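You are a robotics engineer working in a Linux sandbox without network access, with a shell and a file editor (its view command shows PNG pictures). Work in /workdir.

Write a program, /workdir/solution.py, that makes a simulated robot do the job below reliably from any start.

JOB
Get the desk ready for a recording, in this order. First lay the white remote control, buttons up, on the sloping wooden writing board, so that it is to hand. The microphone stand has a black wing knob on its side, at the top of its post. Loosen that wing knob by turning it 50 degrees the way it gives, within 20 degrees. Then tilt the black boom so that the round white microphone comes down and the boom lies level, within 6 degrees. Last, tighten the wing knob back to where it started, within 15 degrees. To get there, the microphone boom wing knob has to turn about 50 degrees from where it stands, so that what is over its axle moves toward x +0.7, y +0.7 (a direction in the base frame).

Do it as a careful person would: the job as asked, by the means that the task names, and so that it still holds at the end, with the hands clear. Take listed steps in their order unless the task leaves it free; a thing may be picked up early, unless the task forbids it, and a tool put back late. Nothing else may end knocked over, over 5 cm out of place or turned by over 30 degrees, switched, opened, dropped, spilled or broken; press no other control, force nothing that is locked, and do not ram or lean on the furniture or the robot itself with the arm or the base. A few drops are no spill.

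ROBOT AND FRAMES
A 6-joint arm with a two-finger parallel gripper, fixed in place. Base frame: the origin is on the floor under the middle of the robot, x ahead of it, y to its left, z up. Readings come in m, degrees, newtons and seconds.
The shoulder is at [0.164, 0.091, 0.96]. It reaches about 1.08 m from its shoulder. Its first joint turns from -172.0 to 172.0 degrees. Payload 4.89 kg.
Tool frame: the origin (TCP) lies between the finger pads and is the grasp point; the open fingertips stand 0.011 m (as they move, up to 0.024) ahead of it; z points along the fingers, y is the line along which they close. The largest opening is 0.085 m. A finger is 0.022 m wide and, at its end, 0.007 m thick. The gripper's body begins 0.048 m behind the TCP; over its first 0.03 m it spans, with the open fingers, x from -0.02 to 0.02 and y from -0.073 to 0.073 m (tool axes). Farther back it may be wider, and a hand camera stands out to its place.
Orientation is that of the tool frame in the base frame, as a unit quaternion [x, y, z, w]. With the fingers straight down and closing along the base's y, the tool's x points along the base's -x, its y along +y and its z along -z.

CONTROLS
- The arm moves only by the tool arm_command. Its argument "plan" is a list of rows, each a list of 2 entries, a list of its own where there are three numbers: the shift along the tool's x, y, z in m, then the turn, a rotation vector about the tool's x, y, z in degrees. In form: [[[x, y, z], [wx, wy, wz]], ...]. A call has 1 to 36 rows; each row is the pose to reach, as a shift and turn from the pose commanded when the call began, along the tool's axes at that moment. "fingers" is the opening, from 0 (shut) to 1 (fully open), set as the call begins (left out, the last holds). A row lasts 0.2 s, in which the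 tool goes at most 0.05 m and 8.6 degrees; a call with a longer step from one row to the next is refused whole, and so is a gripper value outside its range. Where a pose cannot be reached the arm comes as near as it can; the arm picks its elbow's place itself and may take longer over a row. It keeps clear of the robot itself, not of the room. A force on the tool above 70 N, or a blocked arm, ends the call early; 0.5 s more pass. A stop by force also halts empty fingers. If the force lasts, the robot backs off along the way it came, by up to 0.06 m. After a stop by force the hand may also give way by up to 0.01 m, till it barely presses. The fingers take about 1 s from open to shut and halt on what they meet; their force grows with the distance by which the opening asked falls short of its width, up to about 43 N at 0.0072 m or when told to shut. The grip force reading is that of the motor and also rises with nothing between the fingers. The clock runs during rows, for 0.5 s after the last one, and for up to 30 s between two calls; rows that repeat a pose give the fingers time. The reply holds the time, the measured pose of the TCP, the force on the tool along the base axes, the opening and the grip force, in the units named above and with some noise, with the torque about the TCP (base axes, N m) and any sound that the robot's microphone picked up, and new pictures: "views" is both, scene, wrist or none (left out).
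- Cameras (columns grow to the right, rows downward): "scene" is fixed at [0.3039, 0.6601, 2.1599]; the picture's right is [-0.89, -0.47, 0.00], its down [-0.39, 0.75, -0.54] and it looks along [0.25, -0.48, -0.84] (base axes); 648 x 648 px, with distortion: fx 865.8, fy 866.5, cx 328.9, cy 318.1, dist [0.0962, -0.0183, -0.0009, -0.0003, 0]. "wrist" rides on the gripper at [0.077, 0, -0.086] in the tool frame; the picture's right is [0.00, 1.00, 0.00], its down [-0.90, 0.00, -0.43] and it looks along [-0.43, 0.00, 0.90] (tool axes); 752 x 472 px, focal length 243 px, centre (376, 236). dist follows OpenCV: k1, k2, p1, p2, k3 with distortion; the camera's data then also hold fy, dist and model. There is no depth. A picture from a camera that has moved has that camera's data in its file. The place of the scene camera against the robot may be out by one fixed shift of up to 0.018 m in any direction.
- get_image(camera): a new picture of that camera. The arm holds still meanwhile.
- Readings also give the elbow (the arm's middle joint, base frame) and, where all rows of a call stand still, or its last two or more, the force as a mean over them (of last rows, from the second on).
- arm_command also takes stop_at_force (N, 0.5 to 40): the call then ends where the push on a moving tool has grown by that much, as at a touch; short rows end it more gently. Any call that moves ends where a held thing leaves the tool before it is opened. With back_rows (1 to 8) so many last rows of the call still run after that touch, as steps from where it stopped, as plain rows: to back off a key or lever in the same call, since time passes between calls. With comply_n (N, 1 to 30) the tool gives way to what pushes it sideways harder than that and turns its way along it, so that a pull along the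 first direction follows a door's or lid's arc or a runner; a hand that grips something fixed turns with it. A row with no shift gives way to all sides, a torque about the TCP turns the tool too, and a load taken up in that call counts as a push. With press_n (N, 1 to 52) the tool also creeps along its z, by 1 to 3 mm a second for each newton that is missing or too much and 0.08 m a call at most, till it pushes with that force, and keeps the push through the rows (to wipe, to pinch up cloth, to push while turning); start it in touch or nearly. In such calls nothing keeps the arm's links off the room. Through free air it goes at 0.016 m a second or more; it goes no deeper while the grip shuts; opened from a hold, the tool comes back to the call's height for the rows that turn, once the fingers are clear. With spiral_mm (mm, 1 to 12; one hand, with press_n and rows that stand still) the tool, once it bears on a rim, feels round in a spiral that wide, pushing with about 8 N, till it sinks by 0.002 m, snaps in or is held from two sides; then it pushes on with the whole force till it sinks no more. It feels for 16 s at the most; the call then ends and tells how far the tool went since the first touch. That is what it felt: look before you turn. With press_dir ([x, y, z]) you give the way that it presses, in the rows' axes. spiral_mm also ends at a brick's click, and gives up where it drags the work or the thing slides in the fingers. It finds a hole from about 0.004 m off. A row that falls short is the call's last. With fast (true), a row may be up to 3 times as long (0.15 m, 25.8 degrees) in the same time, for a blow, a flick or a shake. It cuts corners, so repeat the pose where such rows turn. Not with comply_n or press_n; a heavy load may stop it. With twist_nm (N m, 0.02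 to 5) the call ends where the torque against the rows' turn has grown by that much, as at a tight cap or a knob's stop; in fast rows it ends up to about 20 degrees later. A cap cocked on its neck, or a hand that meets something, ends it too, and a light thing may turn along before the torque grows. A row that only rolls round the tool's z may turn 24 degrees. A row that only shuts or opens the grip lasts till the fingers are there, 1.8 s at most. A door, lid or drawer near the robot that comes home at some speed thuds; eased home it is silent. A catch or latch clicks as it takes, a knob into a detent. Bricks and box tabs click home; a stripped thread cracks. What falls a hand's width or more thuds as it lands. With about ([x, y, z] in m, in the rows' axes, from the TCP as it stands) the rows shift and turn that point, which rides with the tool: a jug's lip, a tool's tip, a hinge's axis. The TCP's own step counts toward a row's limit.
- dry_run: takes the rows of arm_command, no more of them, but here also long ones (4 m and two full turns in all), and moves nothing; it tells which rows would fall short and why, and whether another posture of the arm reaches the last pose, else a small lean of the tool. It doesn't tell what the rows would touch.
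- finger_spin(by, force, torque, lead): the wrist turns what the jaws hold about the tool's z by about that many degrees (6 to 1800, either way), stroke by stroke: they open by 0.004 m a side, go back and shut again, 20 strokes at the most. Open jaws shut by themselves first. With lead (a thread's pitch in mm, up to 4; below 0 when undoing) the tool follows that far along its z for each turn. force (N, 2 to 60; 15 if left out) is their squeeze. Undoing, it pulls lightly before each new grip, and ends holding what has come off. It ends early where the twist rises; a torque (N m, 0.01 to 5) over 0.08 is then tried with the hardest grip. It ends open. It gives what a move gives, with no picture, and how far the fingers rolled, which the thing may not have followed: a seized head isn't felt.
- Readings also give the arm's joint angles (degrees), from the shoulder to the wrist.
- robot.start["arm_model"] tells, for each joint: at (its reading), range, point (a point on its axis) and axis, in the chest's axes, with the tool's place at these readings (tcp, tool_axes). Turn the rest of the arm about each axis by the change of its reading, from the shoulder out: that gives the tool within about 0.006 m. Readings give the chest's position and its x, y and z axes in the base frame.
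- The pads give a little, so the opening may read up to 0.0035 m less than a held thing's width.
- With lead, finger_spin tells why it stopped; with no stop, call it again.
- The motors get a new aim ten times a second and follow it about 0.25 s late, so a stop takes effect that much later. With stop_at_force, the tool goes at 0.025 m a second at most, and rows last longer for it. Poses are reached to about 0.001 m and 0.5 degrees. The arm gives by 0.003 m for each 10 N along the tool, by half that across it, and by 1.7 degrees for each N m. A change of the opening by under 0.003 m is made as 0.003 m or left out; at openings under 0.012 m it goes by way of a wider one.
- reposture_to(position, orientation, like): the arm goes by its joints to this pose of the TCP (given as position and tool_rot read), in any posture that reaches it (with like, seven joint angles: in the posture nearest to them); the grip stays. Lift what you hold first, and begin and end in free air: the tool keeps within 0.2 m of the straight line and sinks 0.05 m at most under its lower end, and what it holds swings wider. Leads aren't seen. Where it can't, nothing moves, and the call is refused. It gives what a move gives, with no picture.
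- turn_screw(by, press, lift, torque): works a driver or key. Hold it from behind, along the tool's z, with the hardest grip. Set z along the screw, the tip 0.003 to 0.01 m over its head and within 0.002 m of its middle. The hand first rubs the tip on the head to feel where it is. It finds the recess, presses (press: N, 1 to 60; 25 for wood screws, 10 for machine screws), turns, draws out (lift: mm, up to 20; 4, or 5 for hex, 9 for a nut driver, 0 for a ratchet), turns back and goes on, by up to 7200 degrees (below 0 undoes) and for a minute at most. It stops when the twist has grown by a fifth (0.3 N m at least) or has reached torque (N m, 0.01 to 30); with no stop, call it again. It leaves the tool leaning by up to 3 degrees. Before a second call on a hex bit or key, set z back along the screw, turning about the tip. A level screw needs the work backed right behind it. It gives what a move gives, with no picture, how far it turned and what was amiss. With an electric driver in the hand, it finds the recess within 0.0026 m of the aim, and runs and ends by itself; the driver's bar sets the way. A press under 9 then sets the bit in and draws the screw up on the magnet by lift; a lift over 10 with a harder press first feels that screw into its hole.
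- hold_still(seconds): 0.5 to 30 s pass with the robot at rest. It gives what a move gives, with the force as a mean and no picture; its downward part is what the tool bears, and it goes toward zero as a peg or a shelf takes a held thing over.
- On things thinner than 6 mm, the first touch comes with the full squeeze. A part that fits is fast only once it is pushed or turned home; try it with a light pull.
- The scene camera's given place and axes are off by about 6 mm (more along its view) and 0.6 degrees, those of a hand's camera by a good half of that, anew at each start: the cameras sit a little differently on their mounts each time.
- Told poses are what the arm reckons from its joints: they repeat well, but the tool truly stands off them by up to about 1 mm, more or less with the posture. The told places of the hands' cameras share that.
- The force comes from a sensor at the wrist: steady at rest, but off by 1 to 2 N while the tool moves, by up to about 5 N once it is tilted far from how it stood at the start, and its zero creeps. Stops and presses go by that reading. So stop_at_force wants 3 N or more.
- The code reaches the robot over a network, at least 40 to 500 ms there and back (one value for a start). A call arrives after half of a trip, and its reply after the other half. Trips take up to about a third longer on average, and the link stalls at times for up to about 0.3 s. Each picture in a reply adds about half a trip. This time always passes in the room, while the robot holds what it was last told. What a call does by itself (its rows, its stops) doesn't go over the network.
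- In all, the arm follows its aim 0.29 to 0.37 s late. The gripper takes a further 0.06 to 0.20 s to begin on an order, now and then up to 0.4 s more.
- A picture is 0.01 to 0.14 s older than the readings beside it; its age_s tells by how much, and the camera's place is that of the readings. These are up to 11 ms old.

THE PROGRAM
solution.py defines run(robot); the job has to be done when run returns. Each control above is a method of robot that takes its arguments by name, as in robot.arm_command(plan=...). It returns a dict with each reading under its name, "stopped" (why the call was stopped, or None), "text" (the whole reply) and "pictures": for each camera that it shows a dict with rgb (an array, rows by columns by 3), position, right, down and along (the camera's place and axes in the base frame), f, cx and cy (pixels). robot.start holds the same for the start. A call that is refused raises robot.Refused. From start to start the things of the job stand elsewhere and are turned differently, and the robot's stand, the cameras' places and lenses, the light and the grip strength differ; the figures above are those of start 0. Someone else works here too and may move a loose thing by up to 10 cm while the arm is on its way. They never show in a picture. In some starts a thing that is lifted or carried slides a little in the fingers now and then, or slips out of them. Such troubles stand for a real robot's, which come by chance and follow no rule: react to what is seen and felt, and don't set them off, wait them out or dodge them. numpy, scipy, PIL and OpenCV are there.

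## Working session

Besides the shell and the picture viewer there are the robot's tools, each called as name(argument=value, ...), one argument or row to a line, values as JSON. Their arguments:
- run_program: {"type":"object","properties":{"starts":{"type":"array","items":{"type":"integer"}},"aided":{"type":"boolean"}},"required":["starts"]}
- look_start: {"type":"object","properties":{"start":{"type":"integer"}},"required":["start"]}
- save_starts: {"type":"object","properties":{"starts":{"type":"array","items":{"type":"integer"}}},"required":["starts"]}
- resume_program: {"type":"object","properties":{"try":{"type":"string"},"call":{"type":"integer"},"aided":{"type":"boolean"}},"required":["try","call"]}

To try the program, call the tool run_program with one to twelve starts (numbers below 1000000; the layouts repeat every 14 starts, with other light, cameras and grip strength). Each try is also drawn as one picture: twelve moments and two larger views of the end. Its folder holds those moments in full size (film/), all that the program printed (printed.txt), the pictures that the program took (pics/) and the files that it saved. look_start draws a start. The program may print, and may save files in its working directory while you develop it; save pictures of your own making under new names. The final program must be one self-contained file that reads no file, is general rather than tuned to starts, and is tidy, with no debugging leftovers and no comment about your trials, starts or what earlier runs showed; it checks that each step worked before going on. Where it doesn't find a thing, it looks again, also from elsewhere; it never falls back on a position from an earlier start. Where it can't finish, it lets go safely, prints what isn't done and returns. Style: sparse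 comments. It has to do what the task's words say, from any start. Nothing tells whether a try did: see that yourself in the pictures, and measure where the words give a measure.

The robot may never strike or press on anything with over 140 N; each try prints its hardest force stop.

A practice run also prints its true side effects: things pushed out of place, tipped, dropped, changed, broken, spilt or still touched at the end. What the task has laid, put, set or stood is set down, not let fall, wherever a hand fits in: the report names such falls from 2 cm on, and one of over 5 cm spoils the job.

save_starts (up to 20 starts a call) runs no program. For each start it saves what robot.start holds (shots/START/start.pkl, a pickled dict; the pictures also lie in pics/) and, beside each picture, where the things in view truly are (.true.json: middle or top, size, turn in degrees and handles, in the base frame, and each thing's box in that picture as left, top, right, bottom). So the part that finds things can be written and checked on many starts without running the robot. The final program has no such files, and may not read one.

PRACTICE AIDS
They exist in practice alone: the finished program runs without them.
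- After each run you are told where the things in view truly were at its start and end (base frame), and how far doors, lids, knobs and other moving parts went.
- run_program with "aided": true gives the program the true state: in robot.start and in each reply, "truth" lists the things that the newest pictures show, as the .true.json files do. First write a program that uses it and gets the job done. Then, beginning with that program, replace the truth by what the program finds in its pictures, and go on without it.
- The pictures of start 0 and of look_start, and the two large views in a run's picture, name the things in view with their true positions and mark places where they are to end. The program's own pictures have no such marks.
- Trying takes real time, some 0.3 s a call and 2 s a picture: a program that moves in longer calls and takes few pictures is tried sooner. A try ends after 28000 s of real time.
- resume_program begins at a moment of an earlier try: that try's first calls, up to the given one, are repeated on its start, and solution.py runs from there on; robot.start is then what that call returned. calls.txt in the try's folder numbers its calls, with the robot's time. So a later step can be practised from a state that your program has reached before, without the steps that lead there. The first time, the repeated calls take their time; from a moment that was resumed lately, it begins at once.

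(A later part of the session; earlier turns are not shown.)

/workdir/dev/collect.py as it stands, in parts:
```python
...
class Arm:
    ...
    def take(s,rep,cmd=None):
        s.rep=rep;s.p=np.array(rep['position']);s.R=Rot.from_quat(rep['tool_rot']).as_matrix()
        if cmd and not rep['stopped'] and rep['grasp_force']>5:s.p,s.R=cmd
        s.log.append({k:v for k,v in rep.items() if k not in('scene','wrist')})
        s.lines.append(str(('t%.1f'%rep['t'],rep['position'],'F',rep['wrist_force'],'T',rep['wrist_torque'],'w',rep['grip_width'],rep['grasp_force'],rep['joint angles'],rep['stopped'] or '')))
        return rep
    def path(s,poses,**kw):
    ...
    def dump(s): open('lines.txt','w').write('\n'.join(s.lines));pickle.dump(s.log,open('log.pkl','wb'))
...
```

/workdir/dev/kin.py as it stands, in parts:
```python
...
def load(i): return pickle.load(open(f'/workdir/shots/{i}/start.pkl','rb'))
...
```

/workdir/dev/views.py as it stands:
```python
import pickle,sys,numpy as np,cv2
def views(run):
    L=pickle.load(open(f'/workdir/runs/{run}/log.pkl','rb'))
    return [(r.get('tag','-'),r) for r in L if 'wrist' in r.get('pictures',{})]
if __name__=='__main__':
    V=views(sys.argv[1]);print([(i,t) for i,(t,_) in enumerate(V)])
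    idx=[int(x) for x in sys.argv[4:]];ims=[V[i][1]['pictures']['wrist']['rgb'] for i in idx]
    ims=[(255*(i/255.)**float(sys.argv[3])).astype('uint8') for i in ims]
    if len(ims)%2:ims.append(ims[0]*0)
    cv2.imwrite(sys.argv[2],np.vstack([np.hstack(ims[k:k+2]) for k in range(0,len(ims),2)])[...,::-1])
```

run_program(
  starts=[7,3,20,27,32],
  aided=true,
)

```text
start 7: the program ran to its end; ended at 131 s after 55 calls; force stops 0; side effects: none; picture: runs/005_start7/film.png
truly, at the start (base frame, m): white remote control middle [0.695, -0.016, 0.715], turned 72.0 degrees; wooden writing slope middle [0.909, -0.353, 0.741], turned -38.0 degrees; microphone boom wing knob middle [0.529, 0.285, 0.979], turned to 0.0 degrees (shut 0.0, open 90.0); microphone boom middle [0.568, 0.271, 1.013], turned to 25.0 degrees (shut 0.0, open 35.0); microphone boom swivel middle [0.549, 0.265, 0.977], turned to -0.0 degrees (shut 0.0, open 60.0)
truly, at the end (base frame, m): white remote control middle [0.777, -0.341, 0.743], turned 52.0 degrees; wooden writing slope middle [0.909, -0.353, 0.741], turned -38.0 degrees; microphone boom wing knob middle [0.528, 0.286, 0.979], turned to 0.0 degrees (shut 0.0, open 90.0); microphone boom middle [0.575, 0.282, 1.003], turned to -0.0 degrees (shut 0.0, open 35.0); microphone boom swivel middle [0.548, 0.266, 0.977], turned to 1.4 degrees (shut 0.0, open 60.0); microphone lead loop middle [0.658, 0.426, 0.995]; microphone back plug middle [0.684, 0.458, 1.007], turned -44.0 degrees; microphone middle [0.727, 0.425, 1.02], turned to -0.3 degrees (shut 0.0, open 30.0); pop filter middle [0.769, 0.381, 1.032], turned to -0.0 degrees (shut 0.0, open 45.0); speaker power knob middle [0.85, 0.299, 0.932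], turned to 0.0 degrees (shut 0.0, open 90.0); microphone stand middle [0.57, 0.28, 0.834], turned -46.0 degrees; left speaker grille middle [0.768, 0.147, 0.849], turned -44.0 degrees; router power button middle [0.734, 0.432, 0.819], slid to -0.0 (shut 0.0, open 0.002); left speaker middle [0.828, 0.21, 0.836], turned -44.0 degrees
truly, parts that move: microphone boom wing knob turns from 0 (shut) to 90 (open) degrees: 0 at the start, 0 to 49.6 on the way, 0 at the end; microphone boom turns from 0 (shut) to 35 (open) degrees: 25 at the start, -0 to 25 on the way, -0 at the end; microphone boom swivel turns from 0 (shut) to 60 (open) degrees: -0 at the start, -0 to 1.9 on the way, 1.4 at the end; pop filter turns from 0 (shut) to 45 (open) degrees: 0 at the start, 0 to 0 on the way, -0 at the end; microphone turns from 0 (shut) to 30 (open) degrees: -0 at the start, -0.3 to -0 on the way, -0.3 at the end; white remote's cooler button slides from 0 (shut) to 1 (open) mm: -0 at the start, -0 to -0 on the way, -0 at the end; white remote's mode button slides from 0 (shut) to 1 (open) mm: -0 at the start, -0 to -0 on the way, -0 at the end; white remote's warmer button slides from 0 (shut) to 1 (open) mm: -0 at the start, -0 to -0 on the way, -0 at the end

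start 3: the program ran to its end; ended at 141 s after 55 calls; force stops 0; side effects: none; picture: runs/005_start3/film.png
truly, at the start (base frame, m): white remote control middle [0.765, -0.016, 0.715], turned 72.0 degrees; wooden writing slope middle [1.038, -0.403, 0.742], turned -65.0 degrees; microphone boom wing knob middle [0.6, 0.285, 0.979], turned to 0.0 degrees (shut 0.0, open 90.0); microphone boom middle [0.639, 0.271, 1.013], turned to 25.0 degrees (shut 0.0, open 35.0); microphone boom swivel middle [0.62, 0.265, 0.977], turned to -0.0 degrees (shut 0.0, open 60.0); microphone lead loop middle [0.715, 0.406, 1.074]; microphone back plug middle [0.735, 0.431, 1.103], turned -45.0 degrees; microphone middle [0.774, 0.393, 1.117], turned to -0.0 degrees (shut 0.0, open 30.0); pop filter middle [0.812, 0.345, 1.127], turned to 0.0 degrees (shut 0.0, open 45.0)
truly, at the end (base frame, m): white remote control middle [0.929, -0.334, 0.744], turned 26.0 degrees; wooden writing slope middle [1.038, -0.403, 0.742], turned -65.0 degrees; microphone boom wing knob middle [0.599, 0.285, 0.979], turned to 0.0 degrees (shut 0.0, open 90.0); microphone boom middle [0.647, 0.281, 1.003], turned to -0.0 degrees (shut 0.0, open 35.0); microphone boom swivel middle [0.619, 0.265, 0.977], turned to 1.1 degrees (shut 0.0, open 60.0); microphone lead loop middle [0.73, 0.425, 0.995]; microphone back plug middle [0.756, 0.457, 1.007], turned -45.0 degrees; microphone middle [0.799, 0.424, 1.02], turned to -0.3 degrees (shut 0.0, open 30.0); pop filter middle [0.841, 0.379, 1.032], turned to 0.0 degrees (shut 0.0, open 45.0); microphone stand middle [0.641, 0.28, 0.834], turned -46.0 degrees; left speaker grille middle [0.839, 0.146, 0.849], turned -44.0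 degrees; left speaker middle [0.899, 0.209, 0.836], turned -44.0 degrees
truly, parts that move: microphone boom wing knob turns from 0 (shut) to 90 (open) degrees: 0 at the start, 0 to 50 on the way, 0 at the end; microphone boom turns from 0 (shut) to 35 (open) degrees: 25 at the start, -0 to 25 on the way, -0 at the end; microphone boom swivel turns from 0 (shut) to 60 (open) degrees: -0 at the start, -0 to 1.6 on the way, 1.1 at the end; microphone turns from 0 (shut) to 30 (open) degrees: -0 at the start, -0.3 to -0 on the way, -0.3 at the end; pop filter turns from 0 (shut) to 45 (open) degrees: 0 at the start, 0 to 0 on the way, 0 at the end; white remote's cooler button slides from 0 (shut) to 1 (open) mm: -0 at the start, -0 to -0 on the way, -0 at the end; white remote's mode button slides from 0 (shut) to 1 (open) mm: -0 at the start, -0 to -0 on the way, -0 at the end; white remote's warmer button slides from 0 (shut) to 1 (open) mm: -0 at the start, -0 to -0 on the way, -0 at the end

start 20: the program ran to its end; ended at 140 s after 55 calls; force stops 0; side effects: none; picture: runs/005_start20/film.png
truly, at the start (base frame, m): white remote control middle [0.765, 0.055, 0.715], turned 72.0 degrees; wooden writing slope middle [0.941, -0.23, 0.741], turned -51.0 degrees; microphone boom wing knob middle [0.6, 0.356, 0.979], turned to 0.0 degrees (shut 0.0, open 90.0); microphone boom middle [0.639, 0.342, 1.013], turned to 25.0 degrees (shut 0.0, open 35.0); microphone boom swivel middle [0.62, 0.335, 0.977], turned to -0.0 degrees (shut 0.0, open 60.0); microphone lead loop middle [0.715, 0.477, 1.074]; pop filter middle [0.812, 0.416, 1.127], turned to 0.0 degrees (shut 0.0, open 45.0); microphone middle [0.774, 0.464, 1.117],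 turned to -0.0 degrees (shut 0.0, open 30.0); microphone back plug middle [0.734, 0.502, 1.103], turned -45.0 degrees
truly, at the end (base frame, m): white remote control middle [0.816, -0.186, 0.743], turned 39.0 degrees; wooden writing slope middle [0.941, -0.23, 0.741], turned -51.0 degrees; microphone boom wing knob middle [0.598, 0.356, 0.979], turned to 0.0 degrees (shut 0.0, open 90.0); microphone boom middle [0.646, 0.352, 1.003], turned to -0.0 degrees (shut 0.0, open 35.0); microphone boom swivel middle [0.619, 0.336, 0.977], turned to 1.3 degrees (shut 0.0, open 60.0); microphone lead loop middle [0.729, 0.496, 0.995]; microphone back plug middle [0.755, 0.528, 1.007], turned -45.0 degrees; microphone middle [0.799, 0.494, 1.02], turned to -0.3 degrees (shut 0.0, open 30.0); pop filter middle [0.841, 0.45, 1.032], turned to 0.0 degrees (shut 0.0, open 45.0); speaker power knob middle [0.92, 0.37, 0.932], turned to 0.0 degrees (shut 0.0, open 90.0); microphone stand middle [0.641, 0.351, 0.834], turned -46.0 degrees; left speaker grille middle [0.839, 0.217, 0.849], turned -44.0 degrees; left speaker middle [0.899, 0.28, 0.836], turned -44.0 degrees
truly, parts that move: microphone boom wing knob turns from 0 (shut) to 90 (open) degrees: 0 at the start, 0 to 49.9 on the way, 0 at the end; microphone boom turns from 0 (shut) to 35 (open) degrees: 25 at the start, -0 to 25 on the way, -0 at the end; microphone boom swivel turns from 0 (shut) to 60 (open) degrees: -0 at the start, -0.1 to 1.5 on the way, 1.3 at the end; pop filter turns from 0 (shut) to 45 (open) degrees: 0 at the start, 0 to 0 on the way, 0 at the end; microphone turns from 0 (shut) to 30 (open) degrees: -0 at the start, -0.3 to -0 on the way, -0.3 at the end; white remote's cooler button slides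 from 0 (shut) to 1 (open) mm: -0 at the start, -0 to -0 on the way, -0 at the end; white remote's mode button slides from 0 (shut) to 1 (open) mm: -0 at the start, -0 to -0 on the way, -0 at the end; white remote's warmer button slides from 0 (shut) to 1 (open) mm: -0 at the start, -0 to -0 on the way, -0 at the end

start 27: the program ran to its end; ended at 133 s after 55 calls; force stops 0; side effects: none; picture: runs/005_start27/film.png
truly, at the start (base frame, m): white remote control middle [0.73, -0.051, 0.715], turned 72.0 degrees; wooden writing slope middle [0.996, -0.43, 0.741], turned -42.0 degrees; microphone boom wing knob middle [0.565, 0.25, 0.979], turned to 0.0 degrees (shut 0.0, open 90.0); microphone boom middle [0.603, 0.236, 1.013], turned to 25.0 degrees (shut 0.0, open 35.0); microphone boom swivel middle [0.585, 0.229, 0.977], turned to -0.0 degrees (shut 0.0, open 60.0); microphone lead loop middle [0.679, 0.371, 1.074]; microphone middle [0.738, 0.358, 1.117], turned to -0.0 degrees (shut 0.0, open 30.0); pop filter middle [0.776, 0.31, 1.127], turned to 0.0 degrees (shut 0.0, open 45.0); microphone back plug middle [0.699, 0.396, 1.103], turned -45.0 degrees
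truly, at the end (base frame, m): white remote control middle [0.867, -0.408, 0.743], turned 48.0 degrees; wooden writing slope middle [0.996, -0.43, 0.741], turned -42.0 degrees; microphone boom wing knob middle [0.563, 0.251, 0.979], turned to 0.1 degrees (shut 0.0, open 90.0); microphone boom middle [0.611, 0.246, 1.003], turned to -0.0 degrees (shut 0.0, open 35.0); microphone boom swivel middle [0.584, 0.23, 0.977], turned to 1.1 degrees (shut 0.0, open 60.0); microphone lead loop middle [0.694, 0.39, 0.995]; microphone back plug middle [0.72, 0.422, 1.007], turned -45.0 degrees; microphone middle [0.764, 0.389, 1.02], turned to -0.3 degrees (shut 0.0, open 30.0); pop filter middle [0.806, 0.345, 1.032], turned to 0.0 degrees (shut 0.0, open 45.0); microphone stand middle [0.606, 0.245, 0.834], turned -46.0 degrees; left speaker grille middle [0.803, 0.111, 0.849], turned -44.0 degrees; left speaker middle [0.864, 0.174, 0.836], turned -44.0 degrees
truly, parts that move: microphone boom wing knob turns from 0 (shut) to 90 (open) degrees: 0 at the start, 0 to 49.9 on the way, 0.1 at the end; microphone boom turns from 0 (shut) to 35 (open) degrees: 25 at the start, -0 to 25 on the way, -0 at the end; microphone boom swivel turns from 0 (shut) to 60 (open) degrees: -0 at the start, -0 to 1.5 on the way, 1.1 at the end; microphone turns from 0 (shut) to 30 (open) degrees: -0 at the start, -0.3 to -0 on the way, -0.3 at the end; pop filter turns from 0 (shut) to 45 (open) degrees: 0 at the start, 0 to 0 on the way, 0 at the end; white remote's cooler button slides from 0 (shut) to 1 (open) mm: -0 at the start, -0 to -0 on the way, -0 at the end; white remote's mode button slides from 0 (shut) to 1 (open) mm: -0 at the start, -0 to -0 on the way, -0 at the end; white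 remote's warmer button slides from 0 (shut) to 1 (open) mm: -0 at the start, -0 to -0 on the way, -0 at the end

start 32: the program ran to its end; ended at 137 s after 55 calls; force stops 0; side effects: none; picture: runs/005_start32/film.png
truly, at the start (base frame, m): white remote control middle [0.765, 0.055, 0.715], turned 72.0 degrees; wooden writing slope middle [1.001, -0.219, 0.742], turned -50.0 degrees; microphone boom wing knob middle [0.6, 0.356, 0.979], turned to 0.0 degrees (shut 0.0, open 90.0); microphone boom middle [0.639, 0.342, 1.013], turned to 25.0 degrees (shut 0.0, open 35.0); microphone boom swivel middle [0.62, 0.335, 0.977], turned to -0.0 degrees (shut 0.0, open 60.0)
truly, at the end (base frame, m): white remote control middle [0.876, -0.179, 0.745], turned 40.0 degrees; wooden writing slope middle [1.0, -0.219, 0.743], turned -50.0 degrees; microphone boom wing knob middle [0.599, 0.356, 0.979], turned to 0.1 degrees (shut 0.0, open 90.0); microphone boom middle [0.647, 0.352, 1.003], turned to -0.0 degrees (shut 0.0, open 35.0); microphone boom swivel middle [0.619, 0.336, 0.977], turned to 1.0 degrees (shut 0.0, open 60.0); microphone lead loop middle [0.729, 0.496, 0.995]; microphone back plug middle [0.755, 0.528, 1.007], turned -44.0 degrees; microphone middle [0.799, 0.495, 1.02], turned to -0.3 degrees (shut 0.0, open 30.0); pop filter middle [0.841, 0.451, 1.032], turned to 0.0 degrees (shut 0.0, open 45.0); microphone stand middle [0.641, 0.351, 0.834], turned -45.0 degrees; left speaker grille middle [0.839, 0.218, 0.849], turned -44.0 degrees; left speaker middle [0.899, 0.28, 0.836], turned -44.0 degrees
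truly, parts that move: microphone boom wing knob turns from 0 (shut) to 90 (open) degrees: 0 at the start, 0 to 50.1 on the way, 0.1 at the end; microphone boom turns from 0 (shut) to 35 (open) degrees: 25 at the start, -0 to 25 on the way, -0 at the end; microphone boom swivel turns from 0 (shut) to 60 (open) degrees: -0 at the start, -0 to 1.4 on the way, 1 at the end; white remote's cooler button slides from 0 (shut) to 1 (open) mm: -0 at the start, -0 to -0 on the way, -0 at the end; white remote's mode button slides from 0 (shut) to 1 (open) mm: -0 at the start, -0 to -0 on the way, -0 at the end; white remote's warmer button slides from 0 (shut) to 1 (open) mm: -0 at the start, -0 to -0 on the way, -0 at the end; white remote's on button slides from 0 (shut) to 1 (open) mm: -0 at the start, -0 to -0 on the way, -0 at the end; orange key fob's button slides from 0 (shut) to 4 (open) mm: -0 at the start, -0 to -0 on the way, -0 at the end
```

```bash
cd /workdir; cat > dev/t3.py <<'E'
import pickle,numpy as np,glob
a=np.array([-1,1,0])/2**.5;b=np.array([1,1,0])/2**.5
for r in sorted(glob.glob('runs/005_*')):
    L=pickle.load(open(r+'/log.pkl','rb'));i=[k for k,x in enumerate(L) if x.get('tag')=='G'][0]
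    F0=np.array(L[i+1]['wrist_force']);print(r,'grip',L[i+2]['grasp_force'])
    print('   ',' '.join('(%.0f,%.0f,%.0f|%.1f)'%((np.array(x['wrist_force'])-F0)@b,(np.array(x['wrist_force'])-F0)@a,x['wrist_force'][2]-F0[2],x['wrist_torque'][2]) for x in L[i+2:i+9]))
E
python3 dev/t3.py; grep -n "e boom\|remote" runs/005_start32/lines.txt | cut -c1-130 | tail -n 22
```

```text
runs/005_start20 grip 33.6
    (0,-4,-1|0.1) (-6,-2,8|0.1) (-7,-3,10|0.3) (-8,-3,10|0.1) (-7,-2,12|0.3) (-7,-1,13|0.1) (-7,-1,14|0.2)
runs/005_start27 grip 37.2
    (-3,-3,0|0.2) (-7,-1,10|0.1) (-8,1,11|0.0) (-8,0,11|0.1) (-8,0,12|0.0) (-8,0,12|0.0) (-8,0,16|0.0)
runs/005_start3 grip 28.3
    (1,-3,-1|0.2) (-7,-2,9|0.1) (-8,-2,11|0.1) (-8,-2,11|0.1) (-8,-2,11|0.3) (-8,-1,11|0.1) (-8,1,14|0.0)
runs/005_start32 grip 29.1
    (1,-3,0|0.1) (-7,-2,11|0.0) (-9,-2,12|0.1) (-8,-2,13|0.1) (-8,0,13|0.1) (-8,-1,15|0.1) (-8,0,16|0.1)
runs/005_start7 grip 34.4
    (1,-5,1|0.3) (-6,-2,10|0.2) (-7,-2,11|0.1) (-8,-0,11|0.1) (-7,1,12|0.0) (-8,-1,13|0.0) (-8,0,16|0.1)
7:('   remote', [0.765, 0.055, 0.715], 72.0, 0)
9:('   remote', [0.765, 0.055, 0.715], 72.0, 0)
11:('   remote', [0.765, 0.055, 0.715], 72.0, 0)
14:('   remote', [0.765, 0.055, 0.715], 72.0, 0)
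16:('   remote', [0.765, 0.056, 0.734], 72.0, 1)
19:('   remote', [0.876, -0.179, 0.758], 40.0, 9)
21:('   remote', [0.876, -0.179, 0.745], 40.0, 9)
23:('   remote', [0.876, -0.179, 0.745], 40.0, 11)
25:('   remote', [0.876, -0.179, 0.745], 40.0, 11)
27:('   remote', [0.876, -0.179, 0.745], 40.0, 11)
37:[('g knob', 50.0, [0.62, 0.336, 0.979]), ('e boom', 25.0, [0.62, 0.336, 0.979]), ('swivel', 0.1, [0.62, 0.336, 0.961])]
44:[('g knob', 50.1, [0.62, 0.336, 0.979]), ('e boom', 24.9, [0.62, 0.336, 0.979]), ('swivel', 0.1, [0.62, 0.336, 0.961])]
48:[('g knob', 50.1, [0.62, 0.336, 0.979]), ('e boom', 24.9, [0.62, 0.336, 0.979]), ('swivel', 1.2, [0.62, 0.336, 0.961])]
50:[('g knob', 50.1, [0.621, 0.338, 0.98]), ('e boom', 23.5, [0.621, 0.338, 0.98]), ('swivel', 1.2, [0.621, 0.337, 0.962])]
52:[('g knob', 50.1, [0.621, 0.337, 0.98]), ('e boom', 18.1, [0.621, 0.337, 0.98]), ('swivel', 1.2, [0.621, 0.337, 0.962])]
54:[('g knob', 50.1, [0.62, 0.337, 0.98]), ('e boom', 12.3, [0.62, 0.337, 0.98]), ('swivel', 1.3, [0.62, 0.337, 0.962])]
56:[('g knob', 50.1, [0.62, 0.336, 0.98]), ('e boom', 6.8, [0.62, 0.336, 0.98]), ('swivel', 1.3, [0.62, 0.336, 0.962])]
58:[('g knob', 50.1, [0.619, 0.336, 0.979]), ('e boom', 1.1, [0.619, 0.336, 0.979]), ('swivel', 1.4, [0.619, 0.336, 0.961])]
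60:[('g knob', 50.1, [0.619, 0.336, 0.979]), ('e boom', -0.0, [0.619, 0.336, 0.979]), ('swivel', 1.4, [0.619, 0.336, 0.961])]
67:[('g knob', 50.1, [0.619, 0.336, 0.979]), ('e boom', -0.0, [0.619, 0.336, 0.979]), ('swivel', 1.4, [0.619, 0.336, 0.961])]
72:[('g knob', 0.2, [0.619, 0.336, 0.979]), ('e boom', -0.0, [0.619, 0.336, 0.979]), ('swivel', 1.1, [0.619, 0.336, 0.961])]
79:[('g knob', 0.1, [0.619, 0.336, 0.979]), ('e boom', -0.0, [0.619, 0.336, 0.979]), ('swivel', 1.0, [0.619, 0.336, 0.961])]
```

```bash
cd /workdir; cat > dev/eng.py <<'E'
import numpy as np, cv2, pickle, itertools
from scipy.spatial.transform import Rotation as Rot
X,Y,UP=np.eye(3)
def unit(v):
    v=np.asarray(v,float);return v/np.linalg.norm(v)
def rotm(w): return cv2.Rodrigues(np.radians(np.asarray(w,float)))[0]
def turn(ax,deg): return rotm(unit(ax)*deg)
def box(c,h,r=0.):
    s=np.array(list(itertools.product((-1,1),repeat=3)))
    if not r:return np.array(c)+s*h
    d=np.array(list(itertools.product((0,.5,1),repeat=3))[1:]);d=d[d.max(1)==1];d/=np.linalg.norm(d,axis=1)[:,None]
    return (np.array(c)+s[:,None]*(np.array(h)-r+r*d)).reshape(-1,3)
def lathe(axis,*prof):
    t=np.linspace(0,2*np.pi,24,endpoint=False)
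    return np.roll(np.vstack([np.c_[np.full(24,s),r*np.cos(t),r*np.sin(t)] for s,r in prof]),axis,1)
class View:
    def __init__(s,rep):
        c=rep['pictures']['wrist'];s.rgb=np.asarray(c['rgb'],np.float32);s.pos=np.array(c['position'])
        s.axes=np.c_[c['right'],c['down'],c['along']];s.f=c['f'];s.c=np.array([c['cx'],c['cy']]);s.rep=rep
        s.p=np.array(rep['position']);s.R=Rot.from_quat(rep['tool_rot']).as_matrix();s.w=rep['grip_width']
        s.grey=cv2.GaussianBlur(s.rgb.mean(2),(0,0),.7)
        s.free=np.ones(s.grey.shape,np.uint8);s.free[335:]=0
        for k in(-1,1):
            P=box((0,k*(s.w/2+.008),-.012),(.012,.008,.028 if s.w>.08 else .036))@s.R.T+s.p
            cv2.fillConvexPoly(s.free,cv2.convexHull(s.project(P,np.zeros(6))[0].astype(np.int32)),0)
        s.free=cv2.erode(s.free,np.ones((25,25),np.uint8))
    def project(s,P,cal):
        d=((P-s.pos)@s.axes-cal[:3])@rotm(cal[3:]);z=np.maximum(d[...,2:],1e-3)
        return s.f*d[...,:2]/z+s.c,d[...,2]
def sample(im,uv):
    m=uv.astype(np.float32).reshape(len(uv),-1,2)
    return cv2.remap(im,m,None,cv2.INTER_LINEAR).reshape(uv.shape[:-1])
def outline(v,parts,cal,used,gap=3.):
    hulls=[];o=0
    for P in parts:
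        uv,z=v.project(P,cal)
        k=cv2.convexHull(uv.astype(np.float32),returnPoints=False)[:,0] if z.min()>.02 else None
        hulls.append(None if k is None else (k+o,uv[k]));o+=len(P)
    out=[]
    for n,h in enumerate(hulls):
        if h is None or n not in used:continue
        k,q=h;e=np.roll(q,-1,0)-q;L=np.linalg.norm(e,axis=1)+1e-9;c=np.r_[0,np.cumsum(L)]
        s=np.arange(gap/2,c[-1],max(gap,c[-1]/150));i=np.searchsorted(c,s)-1;t=(s-c[i])/L[i]
        uv=q[i]+t[:,None]*e[i];nr=np.c_[e[i,1],-e[i,0]]/L[i,None]
        ok=np.ones(len(s),bool)
        for m,g in enumerate(hulls):
            if m==n or g is None:continue
            q2=g[1];e2=np.roll(q2,-1,0)-q2;n2=np.c_[e2[:,1],-e2[:,0]];n2/=np.linalg.norm(n2,axis=1)[:,None]+1e-9
            ok&=((uv+2*nr)@n2.T-(q2*n2).sum(1)).max(1)>.5
        out.append(np.c_[k[i],np.roll(k,-1)[i],t,uv,nr,np.full(len(s),n)][ok])
    return np.vstack(out) if out else np.zeros((0,8))
def edges(v,im,S,R,step,dark,masked=True):
    uv,nr=S[:,3:5],S[:,5:7];k=np.arange(-R-2.5,R+2.6,.5)
    tg=np.c_[-nr[:,1],nr[:,0]]
    G=uv[:,None]+k[:,None]*nr[:,None]
    p=sum(sample(im,G+j*tg[:,None]) for j in(-1,0,1))/3
    g=p[:,7:-3]-p[:,3:-7];kk=k[5:-5]
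    ok=(g>step);ok[:,1:-1]&=(g[:,1:-1]>=g[:,:-2])&(g[:,1:-1]>=g[:,2:]);ok[:,[0,-1]]=False
    if dark:ok&=p[:,:-10]<.72*p[:,10:]
    sc=np.where(ok,np.sqrt(np.abs(g))*np.exp(-.5*(kk/R)**2),0);j=np.clip(sc.argmax(1),1,len(kk)-2);r=np.arange(len(S))
    a,b,c=g[r,j-1],g[r,j],g[r,j+1];off=kk[j]+.25*np.clip((a-c)/np.minimum(a-2*b+c,-1e-6),-1,1)
    fr=v.free.astype(np.float32) if masked else np.ones_like(im)
    vis=(sample(fr,G[:,[0,len(k)//2,-1]]).min(1)>.99)
    return off,vis&(sc.max(1)>0),vis
def points(v,parts,cal,S):
    V=np.vstack(parts);i,j=S[:,0].astype(int),S[:,1].astype(int)
    uv,z=v.project(V[np.r_[i,j]],cal);n=len(S)
    return ((uv[:n]+S[:,2:3]*(uv[n:]-uv[:n]))*S[:,5:7]).sum(1)
def fit(items,x0,sig,radii,start=None):
    """items: (view, model(x)->(parts,cal), used, image, step, dark, masked)"""
    x=np.array(x0 if start is None else start,float);sig=np.array(sig,float)
    for R in radii:
        H=np.diag(np.ones(len(x)));gr=-(x-x0)/sig;st=[];rows=[]
        for v,model,used,im,step,dark,masked,dep in items:
            parts,cal=model(x);S=outline(v,parts,cal,used)
            if not len(S):st.append(None);continue
            off,ok,vis=edges(v,im,S,R,step,dark,masked);st.append((S,off,ok,vis))
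            S=S[ok];off=off[ok]
            if not len(S):continue
            f0=points(v,parts,cal,S);J=np.zeros((len(S),len(x)))
            for k in dep:
                y=x.copy();y[k]+=sig[k]*1e-3;J[:,k]=(points(v,*model(y),S)-f0)*1e3
            rows.append((J,off))
        J=np.vstack([r[0] for r in rows]);off=np.concatenate([r[1] for r in rows]);d=np.zeros(len(x));c=max(.5,R/4)
        for _ in range(6):
            w=1/(1+((off-J@d)/c)**2)**1.5/(2.5*c)**2
            A=H+J.T@(J*w[:,None]);d=np.linalg.solve(A,gr+J.T@(w*off))
        x+=d*sig
    return x,np.sqrt(np.diag(np.linalg.inv(A)))*sig,st
def draw(v,st,g=.7,k=2):
    im=cv2.resize((255*(v.rgb/255)**g).astype(np.uint8),None,fx=k,fy=k,interpolation=cv2.INTER_CUBIC)
    if st:
        S,off,ok,vis=st
        for s,o,a,b in zip(S,off,ok,vis):
            if b:cv2.circle(im,tuple(np.round((s[3:5]+.5)*k-.5).astype(int).tolist()),1,(0,255,0) if a and abs(o)<1 else (255,160,0) if a else (255,0,0),-1)
    return im
E
cat > dev/model.py <<'E'
from eng import *
D0=dict(yaw=-3.7,pit=1.6,n0=31,a0=0,tu0=-170,tr0=5,tu1=-165,tr1=11,tu2=-155,tr2=15.5,tu3=-140,tr3=16.5,tu4=-110,tr4=13.5,tu5=-80,tr5=10,
 rod=7,bu=-7,bl=45,ba=11.5,bn=13,br=3,bdn=0,c0=57,c1=71,cr=12.5,disc=16,dw=11,post=8,kl=15,kw=5,kh=8,kr=3,ka=30,
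 gz0=-70,gr0=14,gz1=-130,gr1=18,gz2=-160,gr2=12,lp=10,basex=30,basel=92,basew=57,basez=-258,baseh=14,baser=13,
 fx=11,ft=7,fz=11,fr=1.5,fy=0,fl=37.5,fx0=0)
def shapes(D):
    g=type('G',(),D)
    boom=[lathe(0,*[(D['tu%d'%i],D['tr%d'%i]) for i in range(6)]),lathe(0,(g.tu5,g.rod),(118,g.rod)),box((g.bu,0,g.bdn),(g.bl,g.ba,g.bn),g.br),lathe(0,(g.c0,g.cr),(g.c1,g.cr)),
      lathe(2,(0,5),(25,5))+[64,0,0],lathe(0,(118,11),(200,11)),box((-1,0,-18),(17,6,10))]
    Q=turn(UP,g.yaw)@turn(-Y,g.pit)
    boom=[(P@Q.T+[0,g.a0,g.n0])/1e3 for P in boom]
    knob=[box((0,g.ka,0),(g.kl,g.kw,g.kh),g.kr)/1e3]
    post=[lathe(1,(-g.dw,g.disc),(g.dw,g.disc)),lathe(1,(0,4),(26,4)),lathe(2,(-70,g.post),(0,g.post)),lathe(2,(g.gz0,g.gr0),(g.gz1,g.gr1),(g.gz2,g.gr2)),lathe(2,(-245,g.lp),(-160,g.lp)),box((g.basex,0,g.basez),(g.basel,g.basew,g.baseh),g.baser)]
    return boom,knob,[P/1e3 for P in post]
def stand(sh,p,yaw,tilt,th):
    boom,knob,post=sh;Q=turn(UP,yaw);B=Q@turn(-Y,tilt);K=Q@turn(Y,th)
    return [P@B.T+p for P in boom]+[P@K.T+p for P in knob]+[P@Q.T+p for P in post]
USED=[0,1,2,3,7,8,10,11,12]
def pads(v,D):
    g=type('G',(),D)
    return [box((g.fx0,k*(42.6+g.fy+g.ft/2),g.fz-g.fl/2),(g.fx,g.ft/2,g.fl/2),g.fr)/1e3@v.R.T+v.p for k in(-1,1)]
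E
cat > dev/t4.py <<'E'
from model import *
from views import views
import sys
V=views('005_start3');vs=[View(r) for t,r in V if t in('T1','T2','Y','X')][:4]
piv=np.array([.6202,.2646,.979]);sh=shapes(D0)
items=[(v,lambda x:(stand(sh,piv,45,25,0),x),USED,v.grey,10,True,True,range(6)) for v in vs]
x,sd,st=fit(items,np.zeros(6),[.004]*3+[.4]*3,[12,8,5,3,3,2,2]);print(x,sd)
ims=[draw(v,s)[:760,380:1130] for v,s in zip(vs,st)]
cv2.imwrite('/workdir/m0.png',np.vstack([np.hstack(ims[:2]),np.hstack(ims[2:])])[...,::-1])
E
cd dev; time python3 t4.py
```

```text
[-0.00135343 -0.00175664 -0.00143504 -0.05189091  0.16491666 -0.2559329 ] [0.00069892 0.00087524 0.00050994 0.22781868 0.15998916 0.11270157]
real	0m0.909s
user	0m0.908s
sys	0m0.119s
```

View /workdir/m0.png

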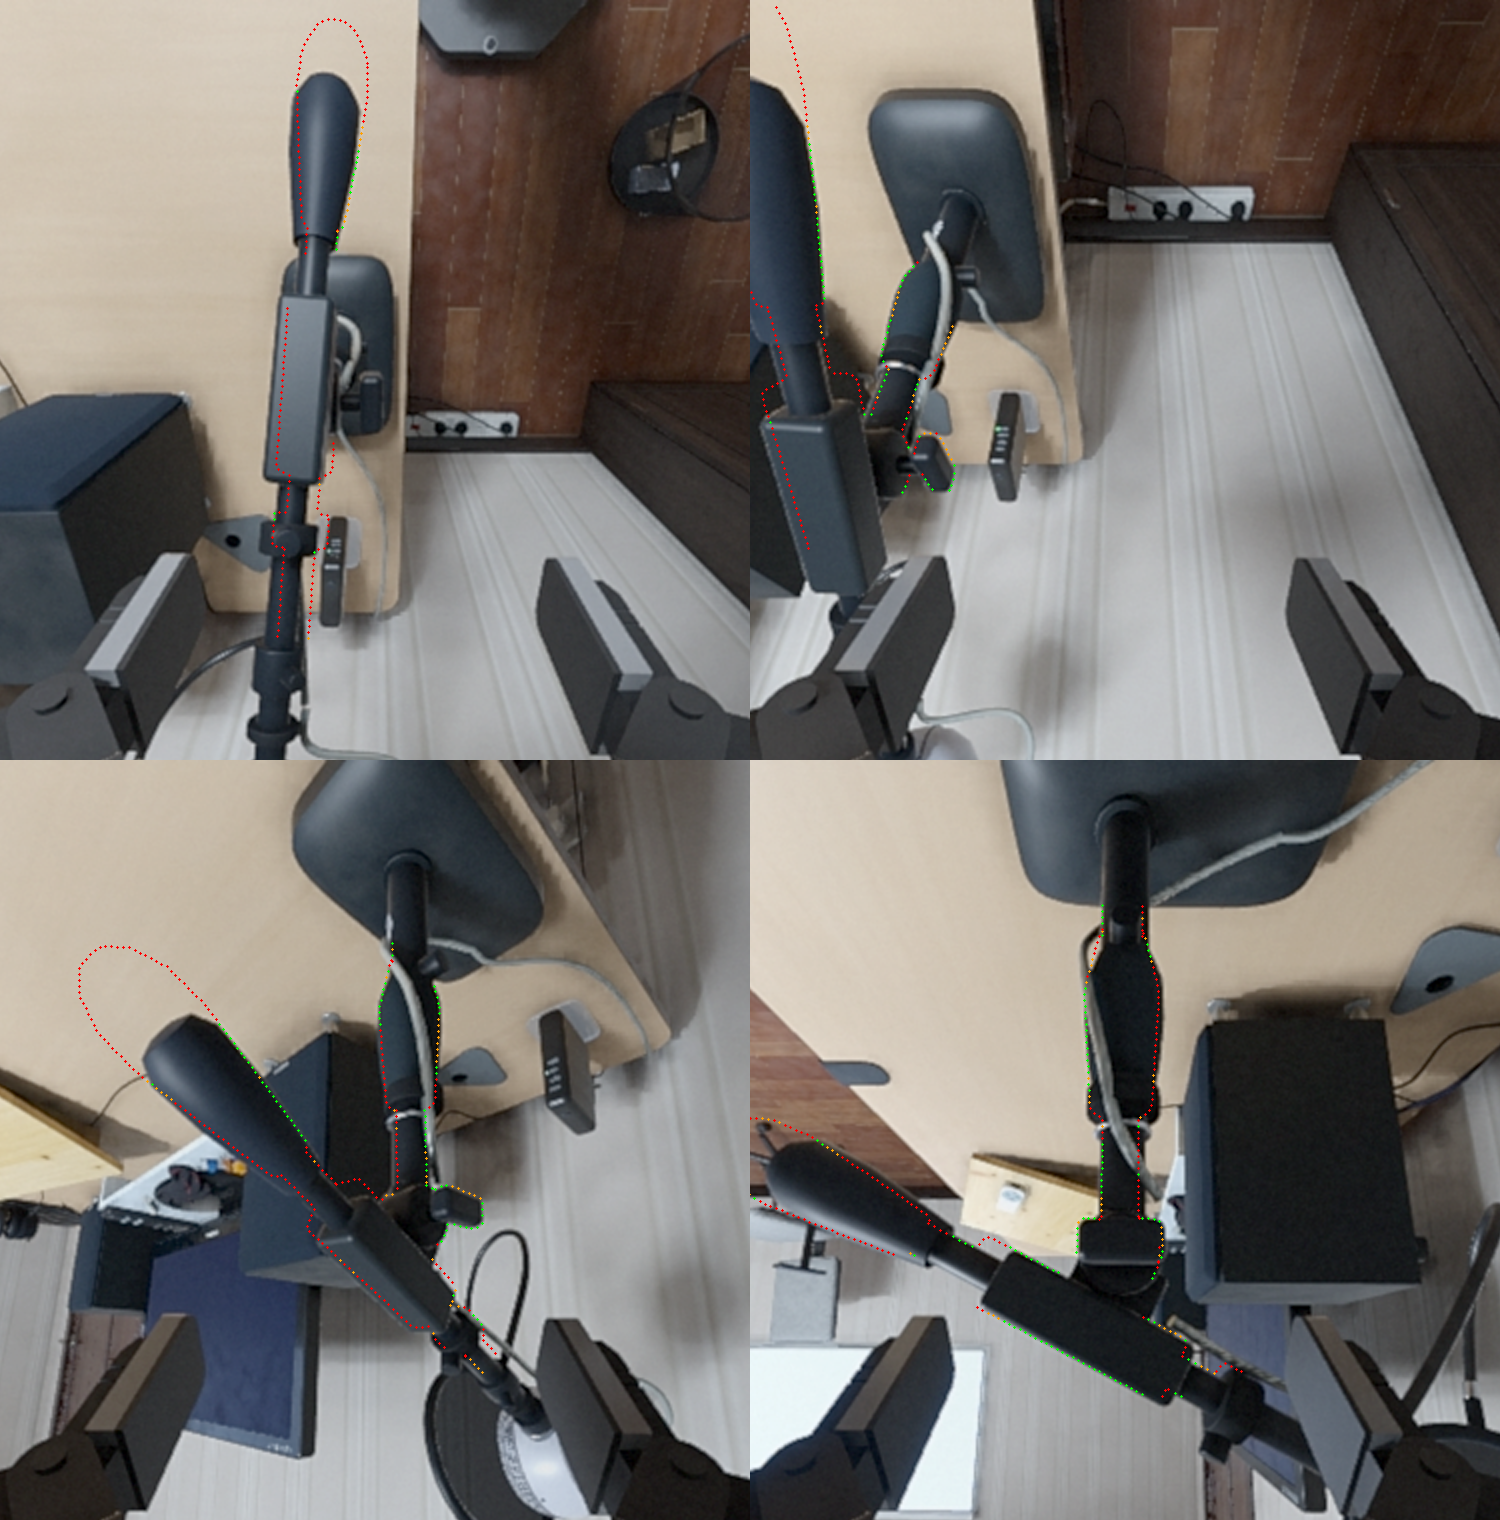

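```bash
cd /workdir/dev; cat > t5.py <<'E'
from model import *
from views import views
import sys,json,os
D=dict(D0);D.update(a0=-3,tu0=-153,tu1=-150,tu2=-140,tu3=-125,tu4=-100,tu5=-74,bu=-1.5,bl=42,c0=62,c1=76,post=9,tr0=6,tr1=11,tr2=15,tr3=15.5,tr4=13)
if os.path.exists('dims.json'):D.update(json.load(open('dims.json')))
runs=['005_start3','005_start7','005_start20','005_start27','005_start32']
free=dict(yaw=2,pit=2,n0=3,a0=3,tu0=5,tr0=2,tr1=2,tr2=2,tr3=2,tr4=2,tr5=2,tu5=4,rod=1,bu=4,bl=4,ba=2,bn=2,br=1,bdn=1,c0=3,c1=3,cr=1,disc=1,dw=2,post=1,kl=1,kw=1,kh=1,kr=1,ka=.5,gr0=2,gr1=2,gr2=2,gz0=4,gz1=5,gz2=4,lp=1,basex=4,basel=4,basew=4,basez=4,baser=3,fx=1,ft=1,fz=.3,fy=.3,fx0=.1,fr=1)
keys=list(free);nd=len(keys)
cache={}
def dims(x):
    k=x[:nd].tobytes()
    if k not in cache:
        if len(cache)>200:cache.clear()
        d=dict(D);d.update(zip(keys,x[:nd]));cache[k]=(d,shapes(d))
    return cache[k]
items=[];allv=[]
for n,r in enumerate(runs):
    V=[(t,q) for t,q in views(r) if t in('T1','T2','Y','X','G')][:9]
    o=nd+9*n
    for t,q in V:
        T={a['name']:a for a in q['truth']};v=View(q);allv.append(v)
        piv=np.array(T['microphone boom']['pivot']);tilt=T['microphone boom']['now'];th=T.get('microphone boom wing knob',{'now':50})['now']
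        if t=='T1' and th<1:p0=piv
        m=lambda x,o=o,piv=p0,tilt=tilt,th=th:(stand(dims(x)[1],piv+x[o+6:o+9],45,tilt,th),x[o:o+6])
        items.append((v,m,USED+[14],v.grey,10,True,True,[i for i,k in enumerate(keys) if k[0]!='f']+list(range(o,o+9))))
for n,r in enumerate(runs):
    o=nd+9*n
    for v in allv[9*n:9*n+4]:
        items.append((v,lambda x,o=o,v=v:(pads(v,dims(x)[0]),x[o:o+6]),[0,1],v.grey,10,True,False,[i for i,k in enumerate(keys) if k[0]=='f']+list(range(o,o+6))))
x0=np.r_[[D[k] for k in keys],np.zeros(9*len(runs))];sig=np.r_[[free[k] for k in keys],([.003]*3+[.35]*3+[.0004]*3)*len(runs)]
x,sd,st=fit(items,x0,sig,[12,12,8,8,5,5,3,3,2,2])
print({k:round(float(a),1) for k,a in zip(keys,x)})
np.set_printoptions(precision=2,suppress=True,linewidth=150)
print(x[nd:].reshape(-1,9)*([1e3]*3+[1]*3+[1e3]*3))
json.dump(dims(x)[0],open('dims.json','w'))
ims=[]
for i in(0,1,5,4):
    a=st[i];b=st[45+min(i,3)] if i<4 else None
    if b:a=[np.concatenate([p,q]) for p,q in zip(a,b)]
    ims.append(draw(allv[i],a)[:760,330:1080])
cv2.imwrite('/workdir/m0.png',np.vstack([np.hstack(ims[:2]),np.hstack(ims[2:])])[...,::-1])
E
sed -i 's/^USED=.*/USED=[0,1,2,3,7,8,10,11,12]/' model.py; sed -i 's/USED+\[14\]/USED+[13]/' t5.py; time python3 t5.py;  python3 t5.py
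```

```text
{'yaw': -4.4, 'pit': 2.2, 'n0': 32.7, 'a0': -2.3, 'tu0': -153.0, 'tr0': 6.0, 'tr1': 10.3, 'tr2': 14.4, 'tr3': 16.3, 'tr4': 14.2, 'tr5': 9.9, 'tu5': -70.0, 'rod': 7.0, 'bu': 0.0, 'bl': 42.1, 'ba': 12.7, 'bn': 13.0, 'br': 3.5, 'bdn': -0.0, 'c0': 60.7, 'c1': 73.7, 'cr': 13.1, 'disc': 15.9, 'dw': 11.9, 'post': 9.6, 'kl': 15.4, 'kw': 5.3, 'kh': 7.4, 'kr': 3.5, 'ka': 30.2, 'gr0': 16.2, 'gr1': 19.1, 'gr2': 11.4, 'gz0': -65.7, 'gz1': -131.1, 'gz2': -159.7, 'lp': 11.9, 'basex': 25.7, 'basel': 90.7, 'basew': 59.8, 'basez': -260.9, 'baser': 6.4, 'fx': 12.9, 'ft': 6.9, 'fz': 11.6, 'fy': -0.1, 'fx0': 0.1, 'fr': 0.7}
[[-0.17 -0.81 -2.4  -0.    0.07 -0.27  2.28  0.21  0.06]
 [ 1.79  1.22 -1.44  0.13  0.45 -0.14  2.06  0.74 -0.14]
 [ 0.51 -3.42 -3.68 -0.42  0.16 -0.05 -1.92  0.04  0.27]
 [ 1.    0.63  0.08 -0.19  0.44  0.32 -0.57  1.19  0.25]
 [-3.03 -0.46 -1.68  0.32  0.45 -0.42  0.49  0.89  0.9 ]]
{'yaw': -4.4, 'pit': 2.2, 'n0': 32.6, 'a0': -2.2, 'tu0': -151.7, 'tr0': 5.8, 'tr1': 7.1, 'tr2': 14.3, 'tr3': 16.3, 'tr4': 14.2, 'tr5': 9.9, 'tu5': -70.0, 'rod': 7.0, 'bu': -0.0, 'bl': 42.1, 'ba': 12.7, 'bn': 13.0, 'br': 3.6, 'bdn': -0.1, 'c0': 60.6, 'c1': 73.7, 'cr': 13.1, 'disc': 15.9, 'dw': 12.1, 'post': 9.7, 'kl': 15.5, 'kw': 5.4, 'kh': 7.5, 'kr': 3.7, 'ka': 30.3, 'gr0': 16.2, 'gr1': 19.1, 'gr2': 11.3, 'gz0': -65.6, 'gz1': -131.1, 'gz2': -159.9, 'lp': 12.0, 'basex': 25.6, 'basel': 90.5, 'basew': 59.7, 'basez': -261.1, 'baser': 5.8, 'fx': 13.4, 'ft': 7.2, 'fz': 12.1, 'fy': -0.0, 'fx0': 0.1, 'fr': 0.9}
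[[-0.17 -0.41 -2.35  0.04  0.06 -0.26  2.34  0.16  0.32]
 [ 2.1   0.68 -1.65  0.06  0.42 -0.16  2.16  0.81 -0.34]
 [ 0.59 -3.53 -3.57 -0.41  0.16 -0.06 -1.89  0.03  0.14]
 [ 1.05  0.85  0.4  -0.12  0.41  0.31 -0.58  1.08  0.23]
 [-2.99 -0.55 -1.5   0.34  0.45 -0.43  0.54  0.89  0.79]]
real	0m8.281s
user	0m9.441s
sys	0m0.422s
```

View /workdir/m0.png

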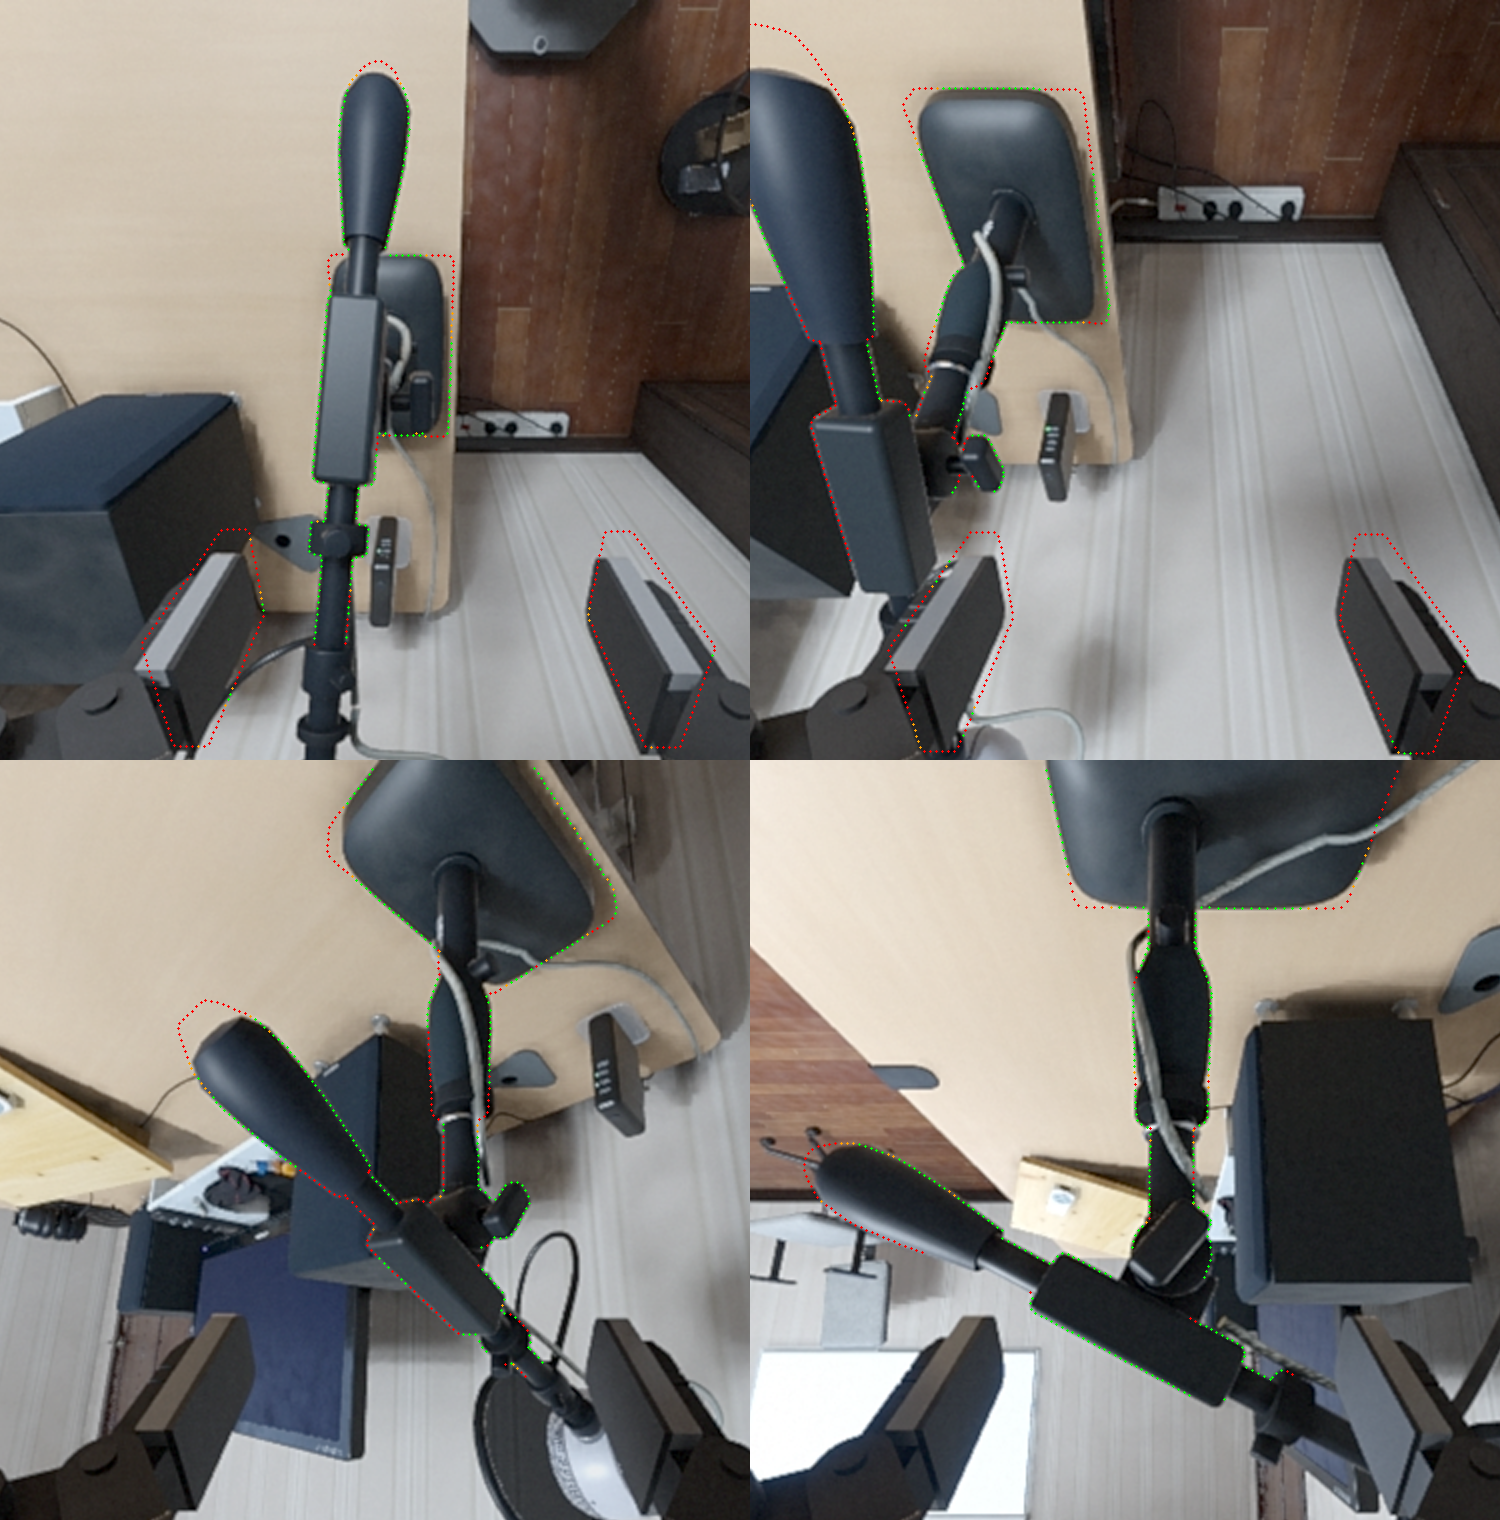

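```bash
cd /workdir/dev; cat > t6.py <<'E'
from model import *
from views import views
cals={'005_start3':[-.17,-.41,-2.35,.04,.06,-.26],'005_start32':[-2.99,-.55,-1.5,.34,.45,-.43],'005_start20':[.59,-3.53,-3.57,-.41,.16,-.06]}
rows=[]
for r,c in cals.items():
    v=[View(q) for t,q in views(r) if t=='Y'][0];c=np.array(c)*([1e-3]*3+[1]*3);ims=[]
    print(v.R.T@(v.pos-v.p)*1e3,v.w)
    for k in(-1,1):
        zs=np.arange(-35,25,.12);xs=np.arange(20,-20,-.12);Z,Xx=np.meshgrid(zs,xs)
        P=np.stack([Xx,Z*0+k*42.6,Z],-1)/1e3@v.R.T+v.p
        uv=v.project(P,c)[0].astype(np.float32);im=(255*(np.clip(cv2.remap(v.rgb,uv,None,cv2.INTER_CUBIC),0,255)/255)**.55).astype(np.uint8)
        for z in range(-30,25,10):im[::3,int((z+35)/.12)]=(255,0,0) if z==0 else(0,255,255)
        for x in(-10,0,10):im[int((20-x)/.12),::3]=(255,0,0) if x==0 else(0,255,255)
        ims.append(im)
    rows.append(np.hstack(ims))
cv2.imwrite('/workdir/m0.png',np.vstack(rows)[...,::-1])
E
python3 t6.py
```

```text
[ 74.94151815   0.51047528 -84.50939754] 0.0852
[ 76.51066512   2.08827551 -86.08290904] 0.0853
[ 78.08615296   1.12017518 -88.25320348] 0.0851
```

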